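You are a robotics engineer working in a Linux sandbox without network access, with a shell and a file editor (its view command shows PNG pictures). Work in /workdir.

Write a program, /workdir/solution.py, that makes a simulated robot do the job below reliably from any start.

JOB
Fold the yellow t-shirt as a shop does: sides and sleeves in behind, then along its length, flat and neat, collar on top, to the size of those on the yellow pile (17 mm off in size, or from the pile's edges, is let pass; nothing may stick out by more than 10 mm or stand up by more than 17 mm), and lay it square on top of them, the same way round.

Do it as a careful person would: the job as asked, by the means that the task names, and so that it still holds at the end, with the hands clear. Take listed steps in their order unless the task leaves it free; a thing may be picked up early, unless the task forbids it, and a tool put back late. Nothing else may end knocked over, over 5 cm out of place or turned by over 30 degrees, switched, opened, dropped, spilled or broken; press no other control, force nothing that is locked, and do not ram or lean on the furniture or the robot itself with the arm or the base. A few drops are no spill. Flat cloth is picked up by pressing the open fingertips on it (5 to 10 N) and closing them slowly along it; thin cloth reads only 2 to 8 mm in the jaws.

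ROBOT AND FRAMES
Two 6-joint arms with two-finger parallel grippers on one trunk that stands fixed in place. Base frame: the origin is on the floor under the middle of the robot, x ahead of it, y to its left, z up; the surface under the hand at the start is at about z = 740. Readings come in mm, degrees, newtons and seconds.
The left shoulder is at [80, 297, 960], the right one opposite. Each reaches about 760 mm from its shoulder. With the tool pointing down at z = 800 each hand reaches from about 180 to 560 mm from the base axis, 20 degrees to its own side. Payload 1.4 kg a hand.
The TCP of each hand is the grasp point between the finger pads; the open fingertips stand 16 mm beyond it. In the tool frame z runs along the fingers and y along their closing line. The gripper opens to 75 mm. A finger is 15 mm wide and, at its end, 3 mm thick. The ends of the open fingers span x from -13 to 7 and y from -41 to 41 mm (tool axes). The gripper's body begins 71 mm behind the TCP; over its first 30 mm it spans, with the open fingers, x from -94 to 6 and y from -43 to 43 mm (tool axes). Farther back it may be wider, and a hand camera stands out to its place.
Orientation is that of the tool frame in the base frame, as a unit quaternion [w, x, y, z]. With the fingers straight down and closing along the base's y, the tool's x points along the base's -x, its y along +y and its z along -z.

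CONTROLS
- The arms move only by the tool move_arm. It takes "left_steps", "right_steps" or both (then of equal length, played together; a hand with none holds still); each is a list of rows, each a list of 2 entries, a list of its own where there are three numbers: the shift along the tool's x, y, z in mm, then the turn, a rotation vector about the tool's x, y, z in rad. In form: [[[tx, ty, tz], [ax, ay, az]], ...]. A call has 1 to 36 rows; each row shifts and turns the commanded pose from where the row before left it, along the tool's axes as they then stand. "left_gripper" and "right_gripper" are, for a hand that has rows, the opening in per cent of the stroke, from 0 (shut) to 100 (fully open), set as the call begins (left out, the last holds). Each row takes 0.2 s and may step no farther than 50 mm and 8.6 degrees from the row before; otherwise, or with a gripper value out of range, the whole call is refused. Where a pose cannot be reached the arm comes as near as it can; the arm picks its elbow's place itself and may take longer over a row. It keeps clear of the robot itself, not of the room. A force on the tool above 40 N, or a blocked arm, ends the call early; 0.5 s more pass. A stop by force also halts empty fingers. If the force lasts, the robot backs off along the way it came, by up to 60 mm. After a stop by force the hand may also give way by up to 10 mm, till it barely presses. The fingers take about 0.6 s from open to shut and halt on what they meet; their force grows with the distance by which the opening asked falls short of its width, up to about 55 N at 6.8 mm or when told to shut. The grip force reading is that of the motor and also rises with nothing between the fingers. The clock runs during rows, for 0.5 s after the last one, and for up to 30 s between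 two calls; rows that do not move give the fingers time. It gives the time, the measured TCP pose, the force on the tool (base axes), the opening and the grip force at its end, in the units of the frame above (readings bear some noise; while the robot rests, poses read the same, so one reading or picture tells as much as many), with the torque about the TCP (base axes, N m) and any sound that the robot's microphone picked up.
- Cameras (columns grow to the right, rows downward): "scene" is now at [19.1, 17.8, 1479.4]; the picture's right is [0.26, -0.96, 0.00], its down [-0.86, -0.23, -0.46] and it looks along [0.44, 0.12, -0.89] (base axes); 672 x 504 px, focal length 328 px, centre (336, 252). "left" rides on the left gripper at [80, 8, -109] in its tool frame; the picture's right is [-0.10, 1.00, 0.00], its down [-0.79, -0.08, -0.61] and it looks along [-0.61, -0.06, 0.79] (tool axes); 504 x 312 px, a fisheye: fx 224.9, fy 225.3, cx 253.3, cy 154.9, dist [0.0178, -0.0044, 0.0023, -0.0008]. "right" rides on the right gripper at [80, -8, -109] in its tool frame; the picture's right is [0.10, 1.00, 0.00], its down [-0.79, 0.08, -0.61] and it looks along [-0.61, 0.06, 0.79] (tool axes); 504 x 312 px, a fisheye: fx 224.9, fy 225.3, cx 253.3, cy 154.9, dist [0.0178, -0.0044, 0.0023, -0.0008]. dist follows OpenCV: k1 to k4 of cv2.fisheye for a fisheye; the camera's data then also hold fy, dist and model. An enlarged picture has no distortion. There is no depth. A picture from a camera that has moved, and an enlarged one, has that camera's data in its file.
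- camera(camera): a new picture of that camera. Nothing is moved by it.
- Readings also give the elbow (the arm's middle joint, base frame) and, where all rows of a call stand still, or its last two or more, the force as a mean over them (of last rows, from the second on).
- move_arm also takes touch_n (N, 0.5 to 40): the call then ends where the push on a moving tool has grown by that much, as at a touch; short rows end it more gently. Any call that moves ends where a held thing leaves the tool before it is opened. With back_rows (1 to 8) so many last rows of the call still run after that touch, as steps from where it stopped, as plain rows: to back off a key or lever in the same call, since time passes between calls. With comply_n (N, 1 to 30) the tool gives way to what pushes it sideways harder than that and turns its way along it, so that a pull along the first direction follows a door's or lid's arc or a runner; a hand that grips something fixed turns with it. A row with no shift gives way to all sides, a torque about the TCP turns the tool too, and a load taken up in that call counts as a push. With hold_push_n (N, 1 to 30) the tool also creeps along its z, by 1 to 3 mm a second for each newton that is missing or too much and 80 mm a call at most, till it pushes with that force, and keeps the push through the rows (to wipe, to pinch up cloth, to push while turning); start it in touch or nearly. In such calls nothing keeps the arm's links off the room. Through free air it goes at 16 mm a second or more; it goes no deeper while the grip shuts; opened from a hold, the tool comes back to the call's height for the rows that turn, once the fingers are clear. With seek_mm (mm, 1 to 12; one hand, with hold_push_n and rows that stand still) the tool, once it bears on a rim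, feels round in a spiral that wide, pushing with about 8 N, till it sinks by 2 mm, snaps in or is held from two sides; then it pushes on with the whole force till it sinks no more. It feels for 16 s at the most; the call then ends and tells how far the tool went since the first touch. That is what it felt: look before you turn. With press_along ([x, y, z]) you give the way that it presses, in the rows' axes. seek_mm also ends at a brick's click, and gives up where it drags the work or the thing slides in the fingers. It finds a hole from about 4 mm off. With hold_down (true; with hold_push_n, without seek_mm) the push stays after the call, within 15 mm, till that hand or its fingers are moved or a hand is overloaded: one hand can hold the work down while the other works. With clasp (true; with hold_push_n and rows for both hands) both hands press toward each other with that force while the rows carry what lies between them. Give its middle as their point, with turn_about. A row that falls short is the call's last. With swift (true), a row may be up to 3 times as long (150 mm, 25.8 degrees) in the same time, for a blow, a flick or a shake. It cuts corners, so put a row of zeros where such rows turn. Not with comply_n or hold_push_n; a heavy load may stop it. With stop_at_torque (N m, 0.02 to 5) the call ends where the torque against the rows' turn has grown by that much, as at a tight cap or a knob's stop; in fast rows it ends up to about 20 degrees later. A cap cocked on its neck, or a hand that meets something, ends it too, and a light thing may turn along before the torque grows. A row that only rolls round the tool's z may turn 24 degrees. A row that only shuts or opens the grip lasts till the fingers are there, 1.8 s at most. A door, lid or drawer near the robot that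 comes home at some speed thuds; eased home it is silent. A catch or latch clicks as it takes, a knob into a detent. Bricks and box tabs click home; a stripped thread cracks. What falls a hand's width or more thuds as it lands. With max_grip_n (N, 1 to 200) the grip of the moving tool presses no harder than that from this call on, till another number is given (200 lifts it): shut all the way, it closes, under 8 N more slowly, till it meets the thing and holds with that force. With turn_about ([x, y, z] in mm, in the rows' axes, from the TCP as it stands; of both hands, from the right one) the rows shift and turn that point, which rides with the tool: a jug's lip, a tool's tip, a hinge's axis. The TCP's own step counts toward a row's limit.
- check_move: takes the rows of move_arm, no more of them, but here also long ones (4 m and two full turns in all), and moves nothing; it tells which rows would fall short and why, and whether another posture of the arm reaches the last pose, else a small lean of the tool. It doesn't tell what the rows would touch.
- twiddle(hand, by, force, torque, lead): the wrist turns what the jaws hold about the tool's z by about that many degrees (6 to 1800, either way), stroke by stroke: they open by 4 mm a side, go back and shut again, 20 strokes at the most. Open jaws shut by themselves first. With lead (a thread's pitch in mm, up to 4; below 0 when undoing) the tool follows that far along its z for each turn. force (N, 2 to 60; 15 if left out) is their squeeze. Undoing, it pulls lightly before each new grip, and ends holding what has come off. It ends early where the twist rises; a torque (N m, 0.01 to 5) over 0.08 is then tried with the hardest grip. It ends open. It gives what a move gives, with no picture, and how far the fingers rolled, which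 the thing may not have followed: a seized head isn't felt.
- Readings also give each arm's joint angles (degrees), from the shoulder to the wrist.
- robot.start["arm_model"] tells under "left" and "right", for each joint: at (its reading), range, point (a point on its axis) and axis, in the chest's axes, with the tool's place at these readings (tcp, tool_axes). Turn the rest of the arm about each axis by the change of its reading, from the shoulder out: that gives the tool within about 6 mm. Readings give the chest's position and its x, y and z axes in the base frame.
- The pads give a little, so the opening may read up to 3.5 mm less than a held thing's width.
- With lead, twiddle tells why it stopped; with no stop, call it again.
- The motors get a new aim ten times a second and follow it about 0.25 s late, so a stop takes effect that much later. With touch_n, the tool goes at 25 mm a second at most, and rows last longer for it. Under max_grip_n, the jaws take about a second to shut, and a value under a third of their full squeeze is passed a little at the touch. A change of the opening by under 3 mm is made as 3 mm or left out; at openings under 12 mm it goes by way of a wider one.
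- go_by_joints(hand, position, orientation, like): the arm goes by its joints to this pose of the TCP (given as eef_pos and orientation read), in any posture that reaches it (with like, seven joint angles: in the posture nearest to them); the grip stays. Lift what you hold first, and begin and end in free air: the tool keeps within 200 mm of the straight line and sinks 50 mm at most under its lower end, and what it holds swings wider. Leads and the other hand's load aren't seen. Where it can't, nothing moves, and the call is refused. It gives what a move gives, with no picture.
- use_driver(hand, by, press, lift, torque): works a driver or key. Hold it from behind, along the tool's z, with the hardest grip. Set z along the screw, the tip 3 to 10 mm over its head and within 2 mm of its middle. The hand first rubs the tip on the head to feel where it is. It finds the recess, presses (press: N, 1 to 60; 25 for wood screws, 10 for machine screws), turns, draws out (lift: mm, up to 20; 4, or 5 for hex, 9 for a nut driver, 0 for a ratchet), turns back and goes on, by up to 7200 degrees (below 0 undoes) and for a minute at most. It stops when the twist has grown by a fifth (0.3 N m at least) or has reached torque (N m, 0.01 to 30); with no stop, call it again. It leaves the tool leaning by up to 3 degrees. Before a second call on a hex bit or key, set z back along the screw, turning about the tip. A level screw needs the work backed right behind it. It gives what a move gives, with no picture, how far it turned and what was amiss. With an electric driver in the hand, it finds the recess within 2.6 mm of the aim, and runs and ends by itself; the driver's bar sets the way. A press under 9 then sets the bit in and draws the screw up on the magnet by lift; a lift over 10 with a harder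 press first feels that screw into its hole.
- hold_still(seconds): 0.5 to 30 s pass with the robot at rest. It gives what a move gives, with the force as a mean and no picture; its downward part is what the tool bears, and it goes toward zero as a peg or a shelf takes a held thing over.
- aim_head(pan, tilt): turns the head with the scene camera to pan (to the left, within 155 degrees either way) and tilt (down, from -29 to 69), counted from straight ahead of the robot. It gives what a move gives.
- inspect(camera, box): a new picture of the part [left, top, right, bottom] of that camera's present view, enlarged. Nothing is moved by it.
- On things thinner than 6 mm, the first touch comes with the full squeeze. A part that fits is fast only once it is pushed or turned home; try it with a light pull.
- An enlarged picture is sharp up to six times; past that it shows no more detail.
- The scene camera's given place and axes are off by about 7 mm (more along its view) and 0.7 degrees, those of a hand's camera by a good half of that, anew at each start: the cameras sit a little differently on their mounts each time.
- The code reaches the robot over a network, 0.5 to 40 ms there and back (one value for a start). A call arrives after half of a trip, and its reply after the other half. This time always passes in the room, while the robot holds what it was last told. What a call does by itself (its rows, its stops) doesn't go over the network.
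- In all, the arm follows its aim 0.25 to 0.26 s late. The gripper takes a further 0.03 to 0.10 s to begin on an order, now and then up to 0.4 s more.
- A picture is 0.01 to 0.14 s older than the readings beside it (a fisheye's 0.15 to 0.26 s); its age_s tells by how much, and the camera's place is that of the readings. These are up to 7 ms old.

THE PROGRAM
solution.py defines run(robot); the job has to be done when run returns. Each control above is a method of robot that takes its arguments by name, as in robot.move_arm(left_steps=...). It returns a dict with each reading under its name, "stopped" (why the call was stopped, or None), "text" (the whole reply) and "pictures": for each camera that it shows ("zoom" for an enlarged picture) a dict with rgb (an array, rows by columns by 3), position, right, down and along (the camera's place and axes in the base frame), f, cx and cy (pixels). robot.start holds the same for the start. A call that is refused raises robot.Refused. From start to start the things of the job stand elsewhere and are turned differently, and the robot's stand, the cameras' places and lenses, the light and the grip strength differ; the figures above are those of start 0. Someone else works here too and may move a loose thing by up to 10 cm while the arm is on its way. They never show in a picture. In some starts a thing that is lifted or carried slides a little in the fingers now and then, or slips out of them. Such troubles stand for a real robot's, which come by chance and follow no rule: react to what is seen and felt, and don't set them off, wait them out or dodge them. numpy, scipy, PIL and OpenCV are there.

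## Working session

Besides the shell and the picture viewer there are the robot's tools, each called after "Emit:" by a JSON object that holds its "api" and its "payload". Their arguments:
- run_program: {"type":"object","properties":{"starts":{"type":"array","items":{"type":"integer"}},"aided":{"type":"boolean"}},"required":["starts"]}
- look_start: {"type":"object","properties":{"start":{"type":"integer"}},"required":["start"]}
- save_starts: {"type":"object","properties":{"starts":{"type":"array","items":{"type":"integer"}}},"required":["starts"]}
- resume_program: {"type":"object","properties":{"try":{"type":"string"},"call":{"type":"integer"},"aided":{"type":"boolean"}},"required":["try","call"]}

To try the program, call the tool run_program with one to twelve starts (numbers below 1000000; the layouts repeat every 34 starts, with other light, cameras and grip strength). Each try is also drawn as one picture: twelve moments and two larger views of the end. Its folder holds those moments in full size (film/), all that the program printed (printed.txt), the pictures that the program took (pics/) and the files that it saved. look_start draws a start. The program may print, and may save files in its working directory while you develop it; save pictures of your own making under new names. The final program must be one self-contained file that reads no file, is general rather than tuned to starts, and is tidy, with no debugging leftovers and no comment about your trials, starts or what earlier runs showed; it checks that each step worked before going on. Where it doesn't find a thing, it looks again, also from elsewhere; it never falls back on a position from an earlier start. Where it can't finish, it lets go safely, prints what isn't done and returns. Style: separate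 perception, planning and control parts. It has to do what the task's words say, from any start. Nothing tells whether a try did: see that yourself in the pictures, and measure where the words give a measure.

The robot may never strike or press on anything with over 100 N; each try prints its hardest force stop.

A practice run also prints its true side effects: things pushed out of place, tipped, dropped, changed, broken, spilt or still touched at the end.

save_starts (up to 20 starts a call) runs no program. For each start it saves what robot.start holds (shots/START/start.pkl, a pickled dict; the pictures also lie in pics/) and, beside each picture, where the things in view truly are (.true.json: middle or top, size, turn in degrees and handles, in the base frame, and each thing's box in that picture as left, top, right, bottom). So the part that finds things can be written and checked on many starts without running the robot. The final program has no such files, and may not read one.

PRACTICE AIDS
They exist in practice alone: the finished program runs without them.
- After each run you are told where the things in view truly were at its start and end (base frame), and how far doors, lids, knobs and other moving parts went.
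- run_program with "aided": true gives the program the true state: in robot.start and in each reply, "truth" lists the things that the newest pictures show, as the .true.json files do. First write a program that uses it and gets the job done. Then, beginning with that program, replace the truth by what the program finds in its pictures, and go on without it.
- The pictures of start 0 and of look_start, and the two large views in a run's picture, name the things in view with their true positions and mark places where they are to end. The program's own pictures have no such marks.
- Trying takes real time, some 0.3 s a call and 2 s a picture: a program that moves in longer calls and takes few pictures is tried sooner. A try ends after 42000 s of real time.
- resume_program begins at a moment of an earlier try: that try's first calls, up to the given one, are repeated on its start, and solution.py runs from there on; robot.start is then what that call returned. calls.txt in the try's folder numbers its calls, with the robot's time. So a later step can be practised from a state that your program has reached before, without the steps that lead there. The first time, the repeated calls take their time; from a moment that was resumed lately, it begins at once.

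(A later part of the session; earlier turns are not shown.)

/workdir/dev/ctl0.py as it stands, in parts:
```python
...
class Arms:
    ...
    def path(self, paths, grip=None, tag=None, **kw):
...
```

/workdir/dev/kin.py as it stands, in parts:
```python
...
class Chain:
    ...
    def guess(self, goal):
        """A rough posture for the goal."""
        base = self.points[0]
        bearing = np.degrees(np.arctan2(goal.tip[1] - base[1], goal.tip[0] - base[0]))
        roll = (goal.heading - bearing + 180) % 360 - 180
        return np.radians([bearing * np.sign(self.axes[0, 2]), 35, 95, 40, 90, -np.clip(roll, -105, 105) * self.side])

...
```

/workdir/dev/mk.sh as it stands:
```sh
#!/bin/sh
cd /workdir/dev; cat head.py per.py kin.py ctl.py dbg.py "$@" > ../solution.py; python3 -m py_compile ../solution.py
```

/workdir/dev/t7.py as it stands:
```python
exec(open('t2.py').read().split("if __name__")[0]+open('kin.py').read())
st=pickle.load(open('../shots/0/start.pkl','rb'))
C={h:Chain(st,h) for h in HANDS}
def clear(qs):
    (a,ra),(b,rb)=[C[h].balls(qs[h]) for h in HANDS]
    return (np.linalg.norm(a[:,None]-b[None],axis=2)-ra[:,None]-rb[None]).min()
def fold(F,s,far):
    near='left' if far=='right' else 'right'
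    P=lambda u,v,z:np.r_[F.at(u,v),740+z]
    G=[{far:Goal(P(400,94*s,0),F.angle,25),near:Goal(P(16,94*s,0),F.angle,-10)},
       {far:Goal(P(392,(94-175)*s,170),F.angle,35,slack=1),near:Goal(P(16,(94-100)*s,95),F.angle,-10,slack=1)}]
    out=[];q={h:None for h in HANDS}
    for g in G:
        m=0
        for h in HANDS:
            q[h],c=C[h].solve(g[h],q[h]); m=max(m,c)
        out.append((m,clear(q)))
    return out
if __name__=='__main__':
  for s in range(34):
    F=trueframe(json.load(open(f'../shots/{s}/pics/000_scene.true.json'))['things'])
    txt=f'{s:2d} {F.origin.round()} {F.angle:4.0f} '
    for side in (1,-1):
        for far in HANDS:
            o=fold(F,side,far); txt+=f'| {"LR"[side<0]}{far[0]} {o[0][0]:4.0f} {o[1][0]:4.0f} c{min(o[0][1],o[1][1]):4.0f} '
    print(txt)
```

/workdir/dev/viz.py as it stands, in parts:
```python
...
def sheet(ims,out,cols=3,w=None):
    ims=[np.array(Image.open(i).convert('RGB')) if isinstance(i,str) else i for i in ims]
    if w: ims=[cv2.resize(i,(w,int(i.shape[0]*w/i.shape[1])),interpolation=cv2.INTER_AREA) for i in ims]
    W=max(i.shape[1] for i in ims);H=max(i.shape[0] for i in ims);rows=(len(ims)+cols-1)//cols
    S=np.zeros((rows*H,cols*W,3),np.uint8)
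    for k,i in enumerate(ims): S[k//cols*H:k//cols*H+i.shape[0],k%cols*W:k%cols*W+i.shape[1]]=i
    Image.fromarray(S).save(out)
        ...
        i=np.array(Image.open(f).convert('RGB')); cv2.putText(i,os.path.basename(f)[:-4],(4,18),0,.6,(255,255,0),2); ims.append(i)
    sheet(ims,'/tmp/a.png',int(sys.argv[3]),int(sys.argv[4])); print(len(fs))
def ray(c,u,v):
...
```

```bash
cd /workdir/dev; sed -i 's/-np.clip(roll, -105, 105) \* self.side/np.clip(roll, -105, 105) * self.side/' kin.py; python3 t7.py; ./mk.sh p5.py; for s in 1 38 77; do python3 fake.py $s && grep -E 'hard|travel' /tmp/fake_start$s/log.txt | cut -c1-150| grep -v 'gap 35'; done
```

```text
 0 [256. 179.]   -5 | Ll  211    1 c -35 | Lr 28895   17 c  96 | Rl    1    1 c -18 | Rr   99  402 c  60 
 1 [214.  -6.]   11 | Ll    3    1 c -11 | Lr  321   11 c -42 | Rl    4    0 c  42 | Rr    1    2 c -57 
 2 [304.  53.]   13 | Ll    1    2 c -13 | Lr 32933   15 c  24 | Rl  289    9 c  11 | Rr 2662 1560 c -15 
 3 [247. -66.]   11 | Ll    0    3 c   6 | Lr  113   10 c -47 | Rl  560    6 c  34 | Rr    1    2 c -74 
 4 [221.  38.]    7 | Ll   10    1 c -29 | Lr 1328   13 c -34 | Rl    2    0 c  24 | Rr    1    3 c -36 
 5 [ 232. -121.]   17 | Ll    1    3 c  28 | Lr    1    0 c -31 | Rl  407    5 c  35 | Rr   44    1 c -58 
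 6 [235. -17.]    8 | Ll    0    2 c -23 | Lr  398   12 c -36 | Rl   97    4 c  35 | Rr    1    2 c -58 
 7 [204. -24.]    4 | Ll    2    2 c -24 | Lr   12    0 c  -6 | Rl   43    1 c  29 | Rr    1    1 c -51 
 8 [285.  88.]    2 | Ll   39    2 c -50 | Lr 17488   17 c  79 | Rl  136   10 c -22 | Rr  240   10 c   9 
 9 [262.  -8.]   19 | Ll    0    2 c   2 | Lr 3306   15 c -22 | Rl   33    0 c  82 | Rr  123    6 c -70 
10 [213.  87.]   -3 | Ll   26    1 c -45 | Lr 1098   19 c  10 | Rl    1    0 c  -9 | Rr    1    4 c  -6 
11 [266. -55.]   22 | Ll    0    2 c  26 | Lr 1169   15 c -58 | Rl   97    2 c  79 | Rr   28    3 c -69 
12 [244.   4.]   22 | Ll   17    1 c  14 | Lr 3273   15 c -25 | Rl    2    1 c  69 | Rr  116    6 c -73 
13 [265.  54.]   27 | Ll   95    1 c  19 | Lr 26818   15 c  22 | Rl    1    0 c  74 | Rr 3739  498 c -42 
14 [256.  59.]  -12 | Ll    1    2 c -74 | Lr  562    6 c  36 | Rl  352   13 c -52 | Rr    0    3 c   9 
15 [220.  83.]   -5 | Ll   17    1 c -52 | Lr  992   16 c   7 | Rl    1    0 c -12 | Rr    1    3 c  -4 
16 [ 279. -114.]   21 | Ll    0    4 c  46 | Lr  171   13 c -69 | Rl 1006   11 c  27 | Rr   51    1 c -72 
17 [247. -16.]  -16 | Ll   21    5 c -68 | Lr    7    0 c  62 | Rl 3318   15 c -17 | Rr    4    1 c  -7 
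18 [280. 144.]  -16 | Ll  156    1 c -81 | Lr 5190   13 c  12 | Rl    8    1 c -30 | Rr    1    7 c  41 
19 [262.  -4.]   -6 | Ll    1    4 c -47 | Lr  347    9 c   7 | Rl 1828   14 c -22 | Rr    1    2 c -32 
20 [298. -16.]   14 | Ll    1    3 c   6 | Lr 5894   15 c  -3 | Rl  884   16 c  15 | Rr  483   11 c -53 
21 [246.  -8.]   -2 | Ll    1    3 c -41 | Lr  234    7 c  10 | Rl  769   15 c -14 | Rr    1    2 c -42 
22 [319.  -5.]   26 | Ll    0    2 c  38 | Lr 21966   14 c   9 | Rl  215    5 c  56 | Rr 5757   56 c -65 
23 [218.   8.]    5 | Ll    1    1 c -32 | Lr  280    9 c -16 | Rl   17    0 c  32 | Rr    1    2 c -45 
24 [289.  80.]    9 | Ll   40    2 c -32 | Lr 29690   23 c  44 | Rl   84    8 c  -1 | Rr 1262  755 c   2 
25 [215.   3.]   -3 | Ll    0    2 c -49 | Lr   37    1 c  32 | Rl  102    7 c -10 | Rr    1    2 c -33 
26 [194.  42.]    0 | Ll    4    1 c -35 | Lr  160    6 c   6 | Rl    2    0 c  -5 | Rr    2    2 c -30 
27 [ 311. -110.]    6 | Ll  160   30 c  44 | Lr  752   14 c -60 | Rl 23338   17 c 104 | Rr    9    2 c -61 
28 [ 254. -114.]   22 | Ll    0    3 c  39 | Lr    6    0 c -34 | Rl  333    5 c  39 | Rr   65    1 c -70 
29 [220.  90.]   -5 | Ll   23    1 c -52 | Lr 1086   17 c   9 | Rl    1    0 c -13 | Rr    1    4 c  -1 
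30 [280. 112.]    5 | Ll  171    1 c -40 | Lr 33731   16 c  84 | Rl   11    1 c  21 | Rr  830 1416 c  20 
31 [239. -12.]    6 | Ll    0    2 c -30 | Lr  467   13 c -30 | Rl  148    7 c  20 | Rr    1    2 c -56 
32 [288. -22.]   21 | Ll    0    2 c  18 | Lr 5268   15 c -14 | Rl  165    4 c  56 | Rr  740   12 c -72 
33 [207. -34.]    2 | Ll    1    2 c -30 | Lr    3    0 c  -4 | Rl  136    5 c  15 | Rr    1    1 c -47 
  travel [('left', 'right')] gap 25
  travel [('left', 'right')] gap 8
```

Emit:
{"api": "run_program", "payload": {"starts": [1,43,80,105,142,181,227,242,303,334,347,407], "aided": true}}

```text
start 1: the program ran to its end; ended at 97 s after 66 calls; force stops 1, the hardest at 40 N; side effects: none; picture: runs/008_start1/film.png
truly, at the start (base frame, mm): yellow t-shirt middle [441.0, 38.0, 742.0], its own corners (two of the hem, then the upper outer ends) [[182.0, 157.0, 742.0], [246.0, -170.0, 742.0], [602.0, -187.0, 743.0], [505.0, 308.0, 743.0]], the middle of its top edge [640.0, 77.0, 742.0], 100% lying open; folded yellow t-shirt middle [373.0, -417.0, 771.0], turned -89.0 degrees; folded yellow t-shirt middle [383.0, -413.0, 750.0], turned -91.0 degrees
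truly, at the end (base frame, mm): yellow t-shirt middle [447.0, -367.0, 779.0], its own corners (two of the hem, then the upper outer ends) [[448.0, -353.0, 790.0], [290.0, -421.0, 783.0], [589.0, -482.0, 741.0], [395.0, -248.0, 743.0]], the middle of its top edge [529.0, -231.0, 742.0], 43% lying open; folded yellow t-shirt middle [373.0, -417.0, 771.0], turned -89.0 degrees; folded yellow t-shirt middle [383.0, -413.0, 750.0], turned -91.0 degrees

start 43: the program ran to its end; ended at 122 s after 63 calls; force stops 0; side effects: none; picture: runs/008_start43/film.png
truly, at the start (base frame, mm): yellow t-shirt middle [481.0, 67.0, 742.0], its own corners (two of the hem, then the upper outer ends) [[208.0, 150.0, 742.0], [315.0, -165.0, 742.0], [671.0, -135.0, 743.0], [508.0, 343.0, 743.0]], the middle of its top edge [673.0, 133.0, 742.0], 100% lying open; folded yellow t-shirt middle [368.0, -305.0, 771.0], turned -78.0 degrees; folded yellow t-shirt middle [379.0, -293.0, 750.0], turned -81.0 degrees
truly, at the end (base frame, mm): yellow t-shirt middle [349.0, -303.0, 798.0], its own corners (two of the hem, then the upper outer ends) [[377.0, -218.0, 783.0], [395.0, -317.0, 783.0], [446.0, -355.0, 782.0], [359.0, -212.0, 774.0]], the middle of its top edge [456.0, -252.0, 792.0], 27% lying open; folded yellow t-shirt middle [368.0, -305.0, 771.0], turned -78.0 degrees

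start 80: the program ran to its end; ended at 109 s after 61 calls; force stops 0; side effects: none; picture: runs/008_start80/film.png
truly, at the start (base frame, mm): yellow t-shirt middle [458.0, 91.0, 742.0], its own corners (two of the hem, then the upper outer ends) [[181.0, 158.0, 742.0], [306.0, -150.0, 742.0], [659.0, -99.0, 743.0], [469.0, 368.0, 743.0]], the middle of its top edge [646.0, 168.0, 742.0], 100% lying open; folded yellow t-shirt middle [365.0, -348.0, 771.0], turned -110.0 degrees; folded yellow t-shirt middle [375.0, -345.0, 750.0], turned -113.0 degrees
truly, at the end (base frame, mm): yellow t-shirt middle [402.0, -242.0, 767.0], its own corners (two of the hem, then the upper outer ends) [[234.0, -269.0, 742.0], [302.0, -434.0, 748.0], [501.0, -174.0, 741.0], [429.0, -65.0, 742.0]], the middle of its top edge [546.0, -121.0, 742.0], 50% lying open; folded yellow t-shirt middle [365.0, -350.0, 771.0], turned -108.0 degrees

start 105: the program ran to its end; ended at 117 s after 61 calls; force stops 0; side effects: none; picture: runs/008_start105/film.png
truly, at the start (base frame, mm): yellow t-shirt middle [474.0, -21.0, 742.0], its own corners (two of the hem, then the upper outer ends) [[215.0, 98.0, 742.0], [279.0, -229.0, 742.0], [635.0, -246.0, 743.0], [538.0, 249.0, 743.0]], the middle of its top edge [673.0, 18.0, 742.0], 100% lying open; folded yellow t-shirt middle [370.0, -378.0, 771.0], turned -84.0 degrees; folded yellow t-shirt middle [382.0, -369.0, 750.0], turned -86.0 degrees
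truly, at the end (base frame, mm): yellow t-shirt middle [389.0, -308.0, 776.0], its own corners (two of the hem, then the upper outer ends) [[366.0, -288.0, 785.0], [426.0, -395.0, 790.0], [501.0, -286.0, 741.0], [432.0, -210.0, 741.0]], the middle of its top edge [436.0, -151.0, 751.0], 44% lying open; folded yellow t-shirt middle [371.0, -378.0, 771.0], turned -84.0 degrees; folded yellow t-shirt middle [382.0, -369.0, 750.0], turned -86.0 degrees

start 142: the program ran to its end; ended at 66 s after 65 calls; force stops 2, the hardest at 56 N; side effects: none; picture: runs/008_start142/film.png
truly, at the start (base frame, mm): yellow t-shirt middle [464.0, 15.0, 742.0], its own corners (two of the hem, then the upper outer ends) [[212.0, 148.0, 742.0], [258.0, -182.0, 742.0], [613.0, -219.0, 743.0], [542.0, 281.0, 743.0]], the middle of its top edge [665.0, 43.0, 742.0], 100% lying open; folded yellow t-shirt middle [324.0, -461.0, 771.0], turned -62.0 degrees; folded yellow t-shirt middle [330.0, -457.0, 750.0], turned -65.0 degrees
truly, at the end (base frame, mm): yellow t-shirt middle [465.0, 10.0, 744.0], its own corners (two of the hem, then the upper outer ends) [[219.0, 128.0, 742.0], [255.0, -169.0, 742.0], [610.0, -207.0, 742.0], [568.0, 226.0, 742.0]], the middle of its top edge [660.0, 52.0, 742.0], 91% lying open; folded yellow t-shirt middle [324.0, -461.0, 771.0], turned -62.0 degrees; folded yellow t-shirt middle [330.0, -457.0, 750.0], turned -65.0 degrees

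start 181: the program ran to its end; ended at 120 s after 63 calls; force stops 0; side effects: none; picture: runs/008_start181/film.png
truly, at the start (base frame, mm): yellow t-shirt middle [481.0, 33.0, 742.0], its own corners (two of the hem, then the upper outer ends) [[203.0, 99.0, 742.0], [330.0, -209.0, 742.0], [683.0, -156.0, 743.0], [490.0, 310.0, 743.0]], the middle of its top edge [668.0, 111.0, 742.0], 100% lying open; folded yellow t-shirt middle [409.0, -442.0, 771.0], turned -107.0 degrees; folded yellow t-shirt middle [418.0, -441.0, 750.0], turned -109.0 degrees
truly, at the end (base frame, mm): yellow t-shirt middle [441.0, -337.0, 776.0], its own corners (two of the hem, then the upper outer ends) [[409.0, -189.0, 742.0], [398.0, -362.0, 783.0], [404.0, -422.0, 782.0], [473.0, -224.0, 741.0]], the middle of its top edge [482.0, -359.0, 744.0], 31% lying open; folded yellow t-shirt middle [409.0, -442.0, 771.0], turned -107.0 degrees; folded yellow t-shirt middle [418.0, -441.0, 750.0], turned -109.0 degrees

start 227: the program ran to its end; ended at 124 s after 63 calls; force stops 0; side effects: none; picture: runs/008_start227/film.png
truly, at the start (base frame, mm): yellow t-shirt middle [449.0, 27.0, 742.0], its own corners (two of the hem, then the upper outer ends) [[205.0, 174.0, 742.0], [231.0, -158.0, 742.0], [583.0, -216.0, 743.0], [543.0, 287.0, 743.0]], the middle of its top edge [651.0, 43.0, 742.0], 100% lying open; folded yellow t-shirt middle [363.0, -329.0, 771.0], turned -88.0 degrees; folded yellow t-shirt middle [373.0, -324.0, 750.0], turned -91.0 degrees
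truly, at the end (base frame, mm): yellow t-shirt middle [406.0, -313.0, 801.0], its own corners (two of the hem, then the upper outer ends) [[449.0, -247.0, 784.0], [427.0, -312.0, 801.0], [430.0, -318.0, 783.0], [485.0, -277.0, 747.0]], the middle of its top edge [526.0, -329.0, 786.0], 26% lying open; folded yellow t-shirt middle [363.0, -329.0, 771.0], turned -88.0 degrees; folded yellow t-shirt middle [373.0, -324.0, 750.0], turned -91.0 degrees

start 242: the program crashed; ended at 7 s after 5 calls; force stops 0; side effects: none; picture: runs/008_start242/film.png
truly, at the start (base frame, mm): yellow t-shirt middle [451.0, 66.0, 742.0], its own corners (two of the hem, then the upper outer ends) [[201.0, 204.0, 742.0], [241.0, -127.0, 742.0], [595.0, -171.0, 743.0], [535.0, 330.0, 743.0]], the middle of its top edge [652.0, 90.0, 742.0], 100% lying open; folded yellow t-shirt middle [422.0, -376.0, 771.0], turned -74.0 degrees; folded yellow t-shirt middle [432.0, -364.0, 750.0], turned -77.0 degrees
truly, at the end (base frame, mm): yellow t-shirt middle [451.0, 66.0, 742.0], its own corners (two of the hem, then the upper outer ends) [[201.0, 204.0, 742.0], [241.0, -127.0, 742.0], [595.0, -171.0, 743.0], [535.0, 330.0, 743.0]], the middle of its top edge [652.0, 90.0, 742.0], 100% lying open
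Traceback (most recent call last):
  File "solution.py", line 806, in run
    top = max([t for t in J.truth if t["name"].startswith("folded")], key=lambda t: t["centre"][2])
ValueError: max() iterable argument is empty

start 303: the program ran to its end; ended at 96 s after 61 calls; force stops 1, the hardest at 41 N; side effects: none; picture: runs/008_start303/film.png
truly, at the start (base frame, mm): yellow t-shirt middle [469.0, 13.0, 742.0], its own corners (two of the hem, then the upper outer ends) [[221.0, 153.0, 742.0], [257.0, -178.0, 742.0], [611.0, -225.0, 743.0], [555.0, 276.0, 743.0]], the middle of its top edge [671.0, 35.0, 742.0], 100% lying open; folded yellow t-shirt middle [364.0, -472.0, 771.0], turned -64.0 degrees; folded yellow t-shirt middle [371.0, -467.0, 750.0], turned -67.0 degrees
truly, at the end (base frame, mm): yellow t-shirt middle [374.0, -405.0, 778.0], its own corners (two of the hem, then the upper outer ends) [[190.0, -414.0, 742.0], [394.0, -495.0, 783.0], [292.0, -517.0, 782.0], [478.0, -190.0, 742.0]], the middle of its top edge [491.0, -451.0, 763.0], 52% lying open; folded yellow t-shirt middle [367.0, -480.0, 771.0], turned -67.0 degrees; folded yellow t-shirt middle [372.0, -467.0, 750.0], turned -67.0 degrees

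start 334: the program ran to its end; ended at 109 s after 61 calls; force stops 1, the hardest at 51 N; side effects: none; picture: runs/008_start334/film.png
truly, at the start (base frame, mm): yellow t-shirt middle [469.0, -29.0, 742.0], its own corners (two of the hem, then the upper outer ends) [[192.0, 40.0, 742.0], [316.0, -269.0, 742.0], [668.0, -220.0, 743.0], [482.0, 248.0, 743.0]], the middle of its top edge [657.0, 47.0, 742.0], 100% lying open; folded yellow t-shirt middle [313.0, -513.0, 771.0], turned -84.0 degrees; folded yellow t-shirt middle [325.0, -504.0, 750.0], turned -86.0 degrees
truly, at the end (base frame, mm): yellow t-shirt middle [319.0, -367.0, 759.0], its own corners (two of the hem, then the upper outer ends) [[93.0, -450.0, 743.0], [243.0, -456.0, 787.0], [380.0, -275.0, 745.0], [376.0, -313.0, 756.0]], the middle of its top edge [438.0, -231.0, 742.0], 44% lying open; folded yellow t-shirt middle [319.0, -533.0, 771.0], turned -81.0 degrees; folded yellow t-shirt middle [327.0, -512.0, 750.0], turned -85.0 degrees

start 347: the program ran to its end; ended at 119 s after 63 calls; force stops 0; side effects: none; picture: runs/008_start347/film.png
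truly, at the start (base frame, mm): yellow t-shirt middle [435.0, -7.0, 742.0], its own corners (two of the hem, then the upper outer ends) [[192.0, 143.0, 742.0], [216.0, -190.0, 742.0], [568.0, -250.0, 743.0], [531.0, 253.0, 743.0]], the middle of its top edge [637.0, 8.0, 742.0], 100% lying open; folded yellow t-shirt middle [309.0, -401.0, 771.0], turned -117.0 degrees; folded yellow t-shirt middle [317.0, -397.0, 750.0], turned -120.0 degrees
truly, at the end (base frame, mm): yellow t-shirt middle [331.0, -340.0, 785.0], its own corners (two of the hem, then the upper outer ends) [[378.0, -226.0, 743.0], [358.0, -393.0, 794.0], [336.0, -382.0, 799.0], [443.0, -212.0, 741.0]], the middle of its top edge [405.0, -353.0, 785.0], 30% lying open; folded yellow t-shirt middle [309.0, -401.0, 771.0], turned -117.0 degrees; folded yellow t-shirt middle [317.0, -397.0, 750.0], turned -120.0 degrees

start 407: the program ran to its end; ended at 95 s after 63 calls; force stops 0; side effects: none; picture: runs/008_start407/film.png
truly, at the start (base frame, mm): yellow t-shirt middle [438.0, -26.0, 742.0], its own corners (two of the hem, then the upper outer ends) [[201.0, 133.0, 742.0], [213.0, -200.0, 742.0], [562.0, -274.0, 743.0], [544.0, 231.0, 743.0]], the middle of its top edge [641.0, -18.0, 742.0], 100% lying open; folded yellow t-shirt middle [321.0, -425.0, 771.0], turned -114.0 degrees; folded yellow t-shirt middle [330.0, -420.0, 750.0], turned -116.0 degrees
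truly, at the end (base frame, mm): yellow t-shirt middle [366.0, -332.0, 774.0], its own corners (two of the hem, then the upper outer ends) [[201.0, -313.0, 744.0], [289.0, -446.0, 783.0], [324.0, -325.0, 761.0], [492.0, -205.0, 741.0]], the middle of its top edge [465.0, -291.0, 744.0], 44% lying open; folded yellow t-shirt middle [321.0, -425.0, 771.0], turned -114.0 degrees; folded yellow t-shirt middle [330.0, -420.0, 750.0], turned -116.0 degrees
```

```bash
cd /workdir/dev; cat > tops.py <<'E'
import sys,glob,os,numpy as np,cv2
from viz import sheet
from PIL import Image
# tops.py RUN names(comma) width [starts]
runs=sorted(glob.glob(f'/workdir/runs/{sys.argv[1]}_start*'),key=lambda p:int(p.split('start')[-1].split('_')[0]))
if len(sys.argv)>4: runs=[r for r in runs if r.split('start')[-1] in sys.argv[4].split(',')]
names=sys.argv[2].split(','); w=int(sys.argv[3]); ims=[]
runs=[r for r in runs if any(os.path.exists(f'{r}/top_{n}.png') for n in names)]
for r in runs:
    for n in names:
        f=f'{r}/top_{n}.png'
        i=np.array(Image.open(f).convert('RGB')) if os.path.exists(f) else np.zeros((560,560,3),np.uint8)
        i=cv2.resize(i,(w,int(w*i.shape[0]/i.shape[1])),interpolation=cv2.INTER_AREA); cv2.putText(i,r.split('start')[-1]+':'+n,(3,14),0,.5,(255,255,255),2); cv2.putText(i,r.split('start')[-1]+':'+n,(3,14),0,.5,(0,0,0),1); ims.append(i)
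cols=max(1,1700//w//len(names))*len(names)
sheet(ims,'/tmp/a.png',cols)
E
python3 tops.py 008 1,2,3,4 210; cat ../runs/008_start43/log.txt | cut -c1-170
```

```text
  travel [('left', 'right')] gap 35
  travel [('left', 'right')] gap 35
  TRUTH {"centre": [481.0, 67.0, 742.0], "corners": [[208.0, 150.0, 742.0], [315.0, -165.0, 742.0], [671.0, -135.0, 743.0], [508.0, 343.0, 743.0]], "top_z": 749.0, "own_c
shirt [257.2   5.9] 17.7 1.00
F1 [248.9  29.1]
  travel [('left', 'right')] gap 35
[above] t=13.8 real=24 gap=42
    l tip=[606.6 217.7 812.4] e=[-0.9  1.  -4.6] h/l/t=18/31/-0 F=[-4.3  1.9  0.5] o=25.9
    r tip=[246.8 101.3 816.6] e=[ 0.5  2.3 -0.4] h/l/t=17/1/1 F=[-2.1 -4.7 -0.8] o=25.9
  left sees: change [-4.3 11.9  3.7] [ 1.3  0.6 -2.5] share 1.00 n 550 surprise 4
  right sees: change [  6.9 -13.   -2. ] [-2.3  0.2 -0.2] share 0.98 n 649 surprise 2
  left sees: change [ 1.5 -2.6 -0.2] [-0.2 -1.1 -0.8] share 0.98 n 599 surprise 7
  right sees: change [-1.8  7.6  2.6] [ 1.4 -0.8  0.3] share 0.97 n 682 surprise 23
[hover] t=15.1 real=33 gap=29
    l tip=[608.7 216.7 771.3] e=[ 1.1 -0.  -0.7] h/l/t=17/27/-0 F=[-5.4  0.4  0.6] o=25.9
    r tip=[242.7 101.1 774.1] e=[-3.6  2.1  2.1] h/l/t=19/-10/0 F=[-3.4 -4.6 -0.5] o=25.9
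[press] t=16.7 real=62 gap=26
    l tip=[618.1 214.  745.3] e=[10.5 -2.7 15.3] h/l/t=18/27/-2 F=[-5.2  0.7  4. ] o=25.9
    r tip=[249.  102.4 747.8] e=[ 2.7  3.4 17.8] h/l/t=18/-17/2 F=[-1.1 -2.2  6.5] o=25.9
[shut] t=22.2 real=226 gap=26
    l tip=[620.4 213.3 745.7] e=[12.9 -3.4 15.7] h/l/t=18/27/-2 F=[-5.3  0.6  5. ] o=3.8
    r tip=[248.2 104.1 747.9] e=[ 1.9  5.1 17.9] h/l/t=18/-17/2 F=[-1.9 -4.2  7.1] o=2.2
  got {'left': array([409.2,  86.8]), 'right': array([21.4, 96.3])}
  drag {'left': np.float64(33.58290486076986), 'right': np.float64(25.070883288787755)}
  SHORT left row 4 (row 4: the arm would meet the other arm; short by 7.0 mm and 0.0 degrees)
[top] t=23.7 real=277 gap=12
    l tip=[633.  163.3 792. ] e=[ -39.6  129.6 -123. ] h/l/t=17/30/-1 F=[-6.4  1.5  0.5] o=3.8
    r tip=[259.3  74.1 769.2] e=[-21.1  77.3 -70.8] h/l/t=18/-12/-0 F=[ 1.8  4.4 -0.6] o=2.2
  SHORT left row 3 (row 3: the arm would meet the other arm; short by 29.0 mm and 4.0 degrees)
  SHORT right row 3 (row 3: the arm would meet the other arm; short by 3.0 mm and 1.0 degrees)
[laid] t=25.0 real=316 gap=-23
    l tip=[649.  103.8 834.5] e=[  36.4 -131.7   85.5] h/l/t=15/37/-5 F=[ 3.1 -1.3  0.2] o=3.8
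    r tip=[266.3  86.3 783.3] e=[ 27.2 -30.7  34.3] h/l/t=19/-11/1 F=[-3.4 -4.9  0.2] o=2.2
  travel [('left', 'right')] gap 35
  TRUTH {"centre": [497.0, 35.0, 746.0], "corners": [[251.0, 115.0, 742.0], [308.0, -144.0, 742.0], [663.0, -133.0, 741.0], [585.0, 213.0, 742.0]], "top_z": 772.0, "own_c
after1 shift [ 8.9 -4. ] -4.6 share 0.71 edge [ 86.  87.  79.  70.  57.  46.  79.  91. 103.   4.]
  travel [('left', 'right')] gap 14
  SHORT left row 32 (row 32: the arm would meet the other arm; short by 44.0 mm and 2.0 degrees)
[above] t=42.3 real=382 gap=36
    l tip=[697.   31.6 873.8] e=[19.5 35.1 56.8] h/l/t=18/68/-1 F=[-4.7  3.3  0.7] o=25.9
    r tip=[292.4 -60.6 816.7] e=[-7.9  1.7 -0.3] h/l/t=13/-7/0 F=[-0.7  0.1 -0.6] o=26.2
  left sees: change [0. 0. 0.] [0. 0. 0.] share 0.00 n 0 surprise 0
  right sees: change [ 0.1  2.  -0.6] [-0.2  0.6 -0.8] share 0.98 n 506 surprise 6
  STOP stopped in row 2 (left hand): the arm was blocked (arm near the other arm); the commanded pose is now the measured one
  left sees: change [0. 0. 0.] [0. 0. 0.] share 0.00 n 0 surprise 0
  right sees: change [-3.3 -1.6 -1.9] [-0.5  0.8  0. ] share 0.77 n 387 surprise 28
[hover] t=43.2 real=389 gap=33
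    l tip=[699.5  30.8 874.6] e=[ 22.   34.3 102.6] h/l/t=18/68/-2 F=[-1.4  0.2 -0.1] o=25.9
    r tip=[292.7 -57.9 812.6] e=[-7.7  4.4 40.6] h/l/t=12/-8/0 F=[-0.1  0.3  0.4] o=26.2
  hard goal left 532 [27. 83. 33. 15. 95.  9.]
  SHORT left row 2 (row 2: the arm would meet the other arm; short by 27.0 mm and 5.0 degrees)
  SHORT right row 2 (row 2: the arm would meet the other arm; short by 8.0 mm and 0.0 degrees)
[press] t=44.3 real=391 gap=34
    l tip=[680.6  30.9 807.8] e=[ 3.  34.4 77.8] h/l/t=13/61/2 F=[ 4.  -1.9 -1.8] o=25.9
    r tip=[293.2 -59.2 798. ] e=[-7.1  3.1 68. ] h/l/t=13/-8/-0 F=[-2.  -0.6  1.4] o=26.2
[shut] t=45.2 real=392 gap=34
    l tip=[682.8  29.  809.6] e=[ 5.3 32.5 79.6] h/l/t=13/62/1 F=[-0.5 -1.1 -0.7] o=0.0
    r tip=[293.5 -59.4 797.3] e=[-6.8  2.9 67.3] h/l/t=13/-8/-0 F=[-1.7 -1.6  0.4] o=0.0
  got {'left': array([ 411.2, -104.4]), 'right': array([ 12.1, -93.5])}
  drag {'left': np.float64(2.842170943040401e-14), 'right': np.float64(1.4210854715202004e-14)}
[top] t=48.7 real=419 gap=86
    l tip=[636.7 210.4 955. ] e=[ 5.9 -1.5 40. ] h/l/t=13/36/-5 F=[ 5.7 -2.3  1.5] o=0.0
    r tip=[261.6  47.5 837.6] e=[-1.4 -4.  -2.4] h/l/t=13/-9/0 F=[-2.8 -3.8 -0.8] o=0.0
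[laid] t=51.9 real=429 gap=62
    l tip=[679.3  38.1 764.5] e=[-3.  -1.1 15.5] h/l/t=7/48/-6 F=[-3.9  1.5  0.5] o=0.0
    r tip=[284.3 -60.3 746. ] e=[ -4.9 -10.1  -3. ] h/l/t=14/-12/-2 F=[-1.3  0.1  0.7] o=0.0
  travel [('left', 'right')] gap 35
  TRUTH {"centre": [497.0, 35.0, 746.0], "corners": [[251.0, 115.0, 742.0], [307.0, -143.0, 742.0], [663.0, -134.0, 741.0], [585.0, 213.0, 742.0]], "top_z": 772.0, "own_c
after2 shift [  0.5 -28.6] -8.3 left [125. 122. 119. 116. 110. 105. 154. 172. 154.  87.] right [ -82. -128. -122. -116. -110. -102.  -96. -154. -172.  -98.] collar 441.0
  travel [('left', 'right')] gap 35
[above] t=67.3 real=495 gap=78
    l tip=[463.4 108.3 834.3] e=[-0.8 -6.8 16.3] h/l/t=6/18/-2 F=[-0.5  0.4  1.2] o=40.1
    r tip=[475.7 -70.6 807.9] e=[ -7.9  -2.8 -10.1] h/l/t=5/19/-1 F=[-2.5 -2.5 -0.7] o=40.1
  left sees: change [-3.1  0.6 -1.2] [0.9 0.9 0.9] share 0.95 n 662 surprise 5
  right sees: change [-3.9  5.2 -4.9] [-0.6  0.3  0.3] share 0.95 n 619 surprise 12
  left sees: change [ 0.3 -0.6  1. ] [ 0.1 -0.2  0.2] share 0.91 n 649 surprise 2
  right sees: change [3.  2.3 3. ] [ 0.1 -0.9 -0.2] share 0.98 n 558 surprise 14
[hover] t=68.6 real=503 gap=77
    l tip=[466.7 106.  793.7] e=[ 2.5 -9.1 20.7] h/l/t=5/16/-2 F=[ 0.1 -0.9  1.5] o=40.1
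    r tip=[480.6 -71.2 770.2] e=[-3.  -3.3 -2.8] h/l/t=6/15/-1 F=[-4.9 -2.4  0.6] o=40.1
[press] t=70.1 real=519 gap=78
    l tip=[469.8 105.9 749.8] e=[ 5.6 -9.3 20.8] h/l/t=5/17/-2 F=[-0.7 -0.3  0.8] o=40.1
    r tip=[484.6 -69.4 735.3] e=[ 1.  -1.5  6.3] h/l/t=6/15/-0 F=[0.6 0.3 9.3] o=39.8
[shut] t=75.7 real=837 gap=80
    l tip=[473.2 105.1 749.1] e=[  9.  -10.   20.1] h/l/t=5/17/-2 F=[-2.3 -1.3  3.4] o=4.1
    r tip=[487.6 -60.4 735.6] e=[4.  7.4 6.6] h/l/t=7/16/2 F=[0.9 2.8 9.1] o=3.1
  got {'left': array([216.9,  82.1]), 'right': array([213.8, -84. ])}
[top] t=78.8 real=951 gap=92
    l tip=[ 524.2  108.3 1017. ] e=[-3.4 -3.4 27. ] h/l/t=10/26/-8 F=[ 0.8 -0.1  0. ] o=3.8
    r tip=[562.6 -51.3 998.9] e=[-0.2  2.3  8.9] h/l/t=14/34/3 F=[2.9 3.4 1.9] o=3.1
  TRUTH {"centre": [540.0, 42.0, 926.0], "corners": [[473.0, 134.0, 824.0], [539.0, -117.0, 848.0], [617.0, -68.0, 854.0], [578.0, 162.0, 897.0]], "top_z": 1028.0, "own_c
[laid] t=82.8 real=1060 gap=69
    l tip=[298.7  53.5 774.7] e=[ 3.9 -8.8 20.7] h/l/t=11/7/-2 F=[-1.7  1.4  0.2] o=3.8
    r tip=[ 324.  -110.5  748.8] e=[-6.  -7.4 -5.2] h/l/t=10/13/-1 F=[1.4 0.4 1.4] o=3.1
  travel [('left', 'right')] gap 35
  TRUTH {"centre": [382.0, 1.0, 756.0], "corners": [[272.0, 83.0, 749.0], [309.0, -140.0, 754.0], [500.0, -111.0, 750.0], [416.0, 137.0, 753.0]], "top_z": 792.0, "own_cor
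after3 shift [-14.5  10. ] -0.8 left [110. 118. 126. 129. 127. 135.  95.  81.] right [-117. -121. -125. -135. -144. -133. -134. -107.] collar 229.0
  travel [('right',)] gap 35
[above] t=100.1 real=1236 gap=266
    r tip=[291.1 -18.1 811.2] e=[-6.8 -5.6 -7.8] h/l/t=101/-1/1 F=[0.2 0.2 1.3] o=44.2
  right sees: change [ 5.7 -0.   2.8] [ 0.7 -0.6 -1. ] share 0.56 n 304 surprise 7
  right sees: change [-4.  -4.3 -4. ] [-0.9  0.5 -0.1] share 0.32 n 160 surprise 20
[hover] t=101.3 real=1253 gap=272
    r tip=[295.9 -19.2 768.1] e=[-2.  -6.8 -5.9] h/l/t=102/-2/1 F=[-0.3 -0.5  1. ] o=44.2
[press] t=102.7 real=1299 gap=273
    r tip=[294.  -16.7 742.3] e=[-3.9 -4.2 12.3] h/l/t=100/-1/0 F=[-0.6  0.4 13.2] o=43.9
[shut] t=103.8 real=1346 gap=271
    r tip=[303.7 -11.9 741.7] e=[ 5.8  0.6 11.7] h/l/t=100/-1/-3 F=[-0.5  0.1 12.6] o=3.6
[hang] t=107.2 real=1447 gap=376
    r tip=[467.6  20.6 993.1] e=[-3.  -1.  -6.9] h/l/t=97/24/-10 F=[ 0.3  0.7 -2. ] o=3.6
  TRUTH {"centre": [452.0, 35.0, 906.0], "corners": [[394.0, 88.0, 879.0], [407.0, -46.0, 928.0], [522.0, -44.0, 786.0], [466.0, 128.0, 870.0]], "top_z": 1035.0, "own_cor
  TRUTH {"centre": [472.0, -283.0, 936.0], "corners": [[417.0, -203.0, 992.0], [418.0, -345.0, 971.0], [551.0, -373.0, 853.0], [477.0, -193.0, 871.0]], "top_z": 1055.0, "
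[laid] t=113.7 real=1600 gap=487
    r tip=[ 265.4 -331.3  799.2] e=[-4.3 -5.4  3.2] h/l/t=102/-1/-0 F=[2.9 1.7 0.2] o=3.4
  travel [('left', 'right')] gap 35
  TRUTH {"centre": [349.0, -303.0, 798.0], "corners": [[262.0, -359.0, 802.0], [459.0, -399.0, 772.0], [480.0, -257.0, 791.0], [235.0, -241.0, 792.0]], "top_z": 823.0, "o
[end] t=121.8 real=1658 gap=477
    l tip=[147.5 541.1 999.1] e=[-2.5  1.1 -0.9] h/l/t=71/10/-3 F=[-0.3  1.3  2.2] o=35.8
    r tip=[  84.8 -534.3 1007. ] e=[-5.2  5.7  7. ] h/l/t=-83/10/-0 F=[ 0.2  2.1 -2.1] o=40.3
```

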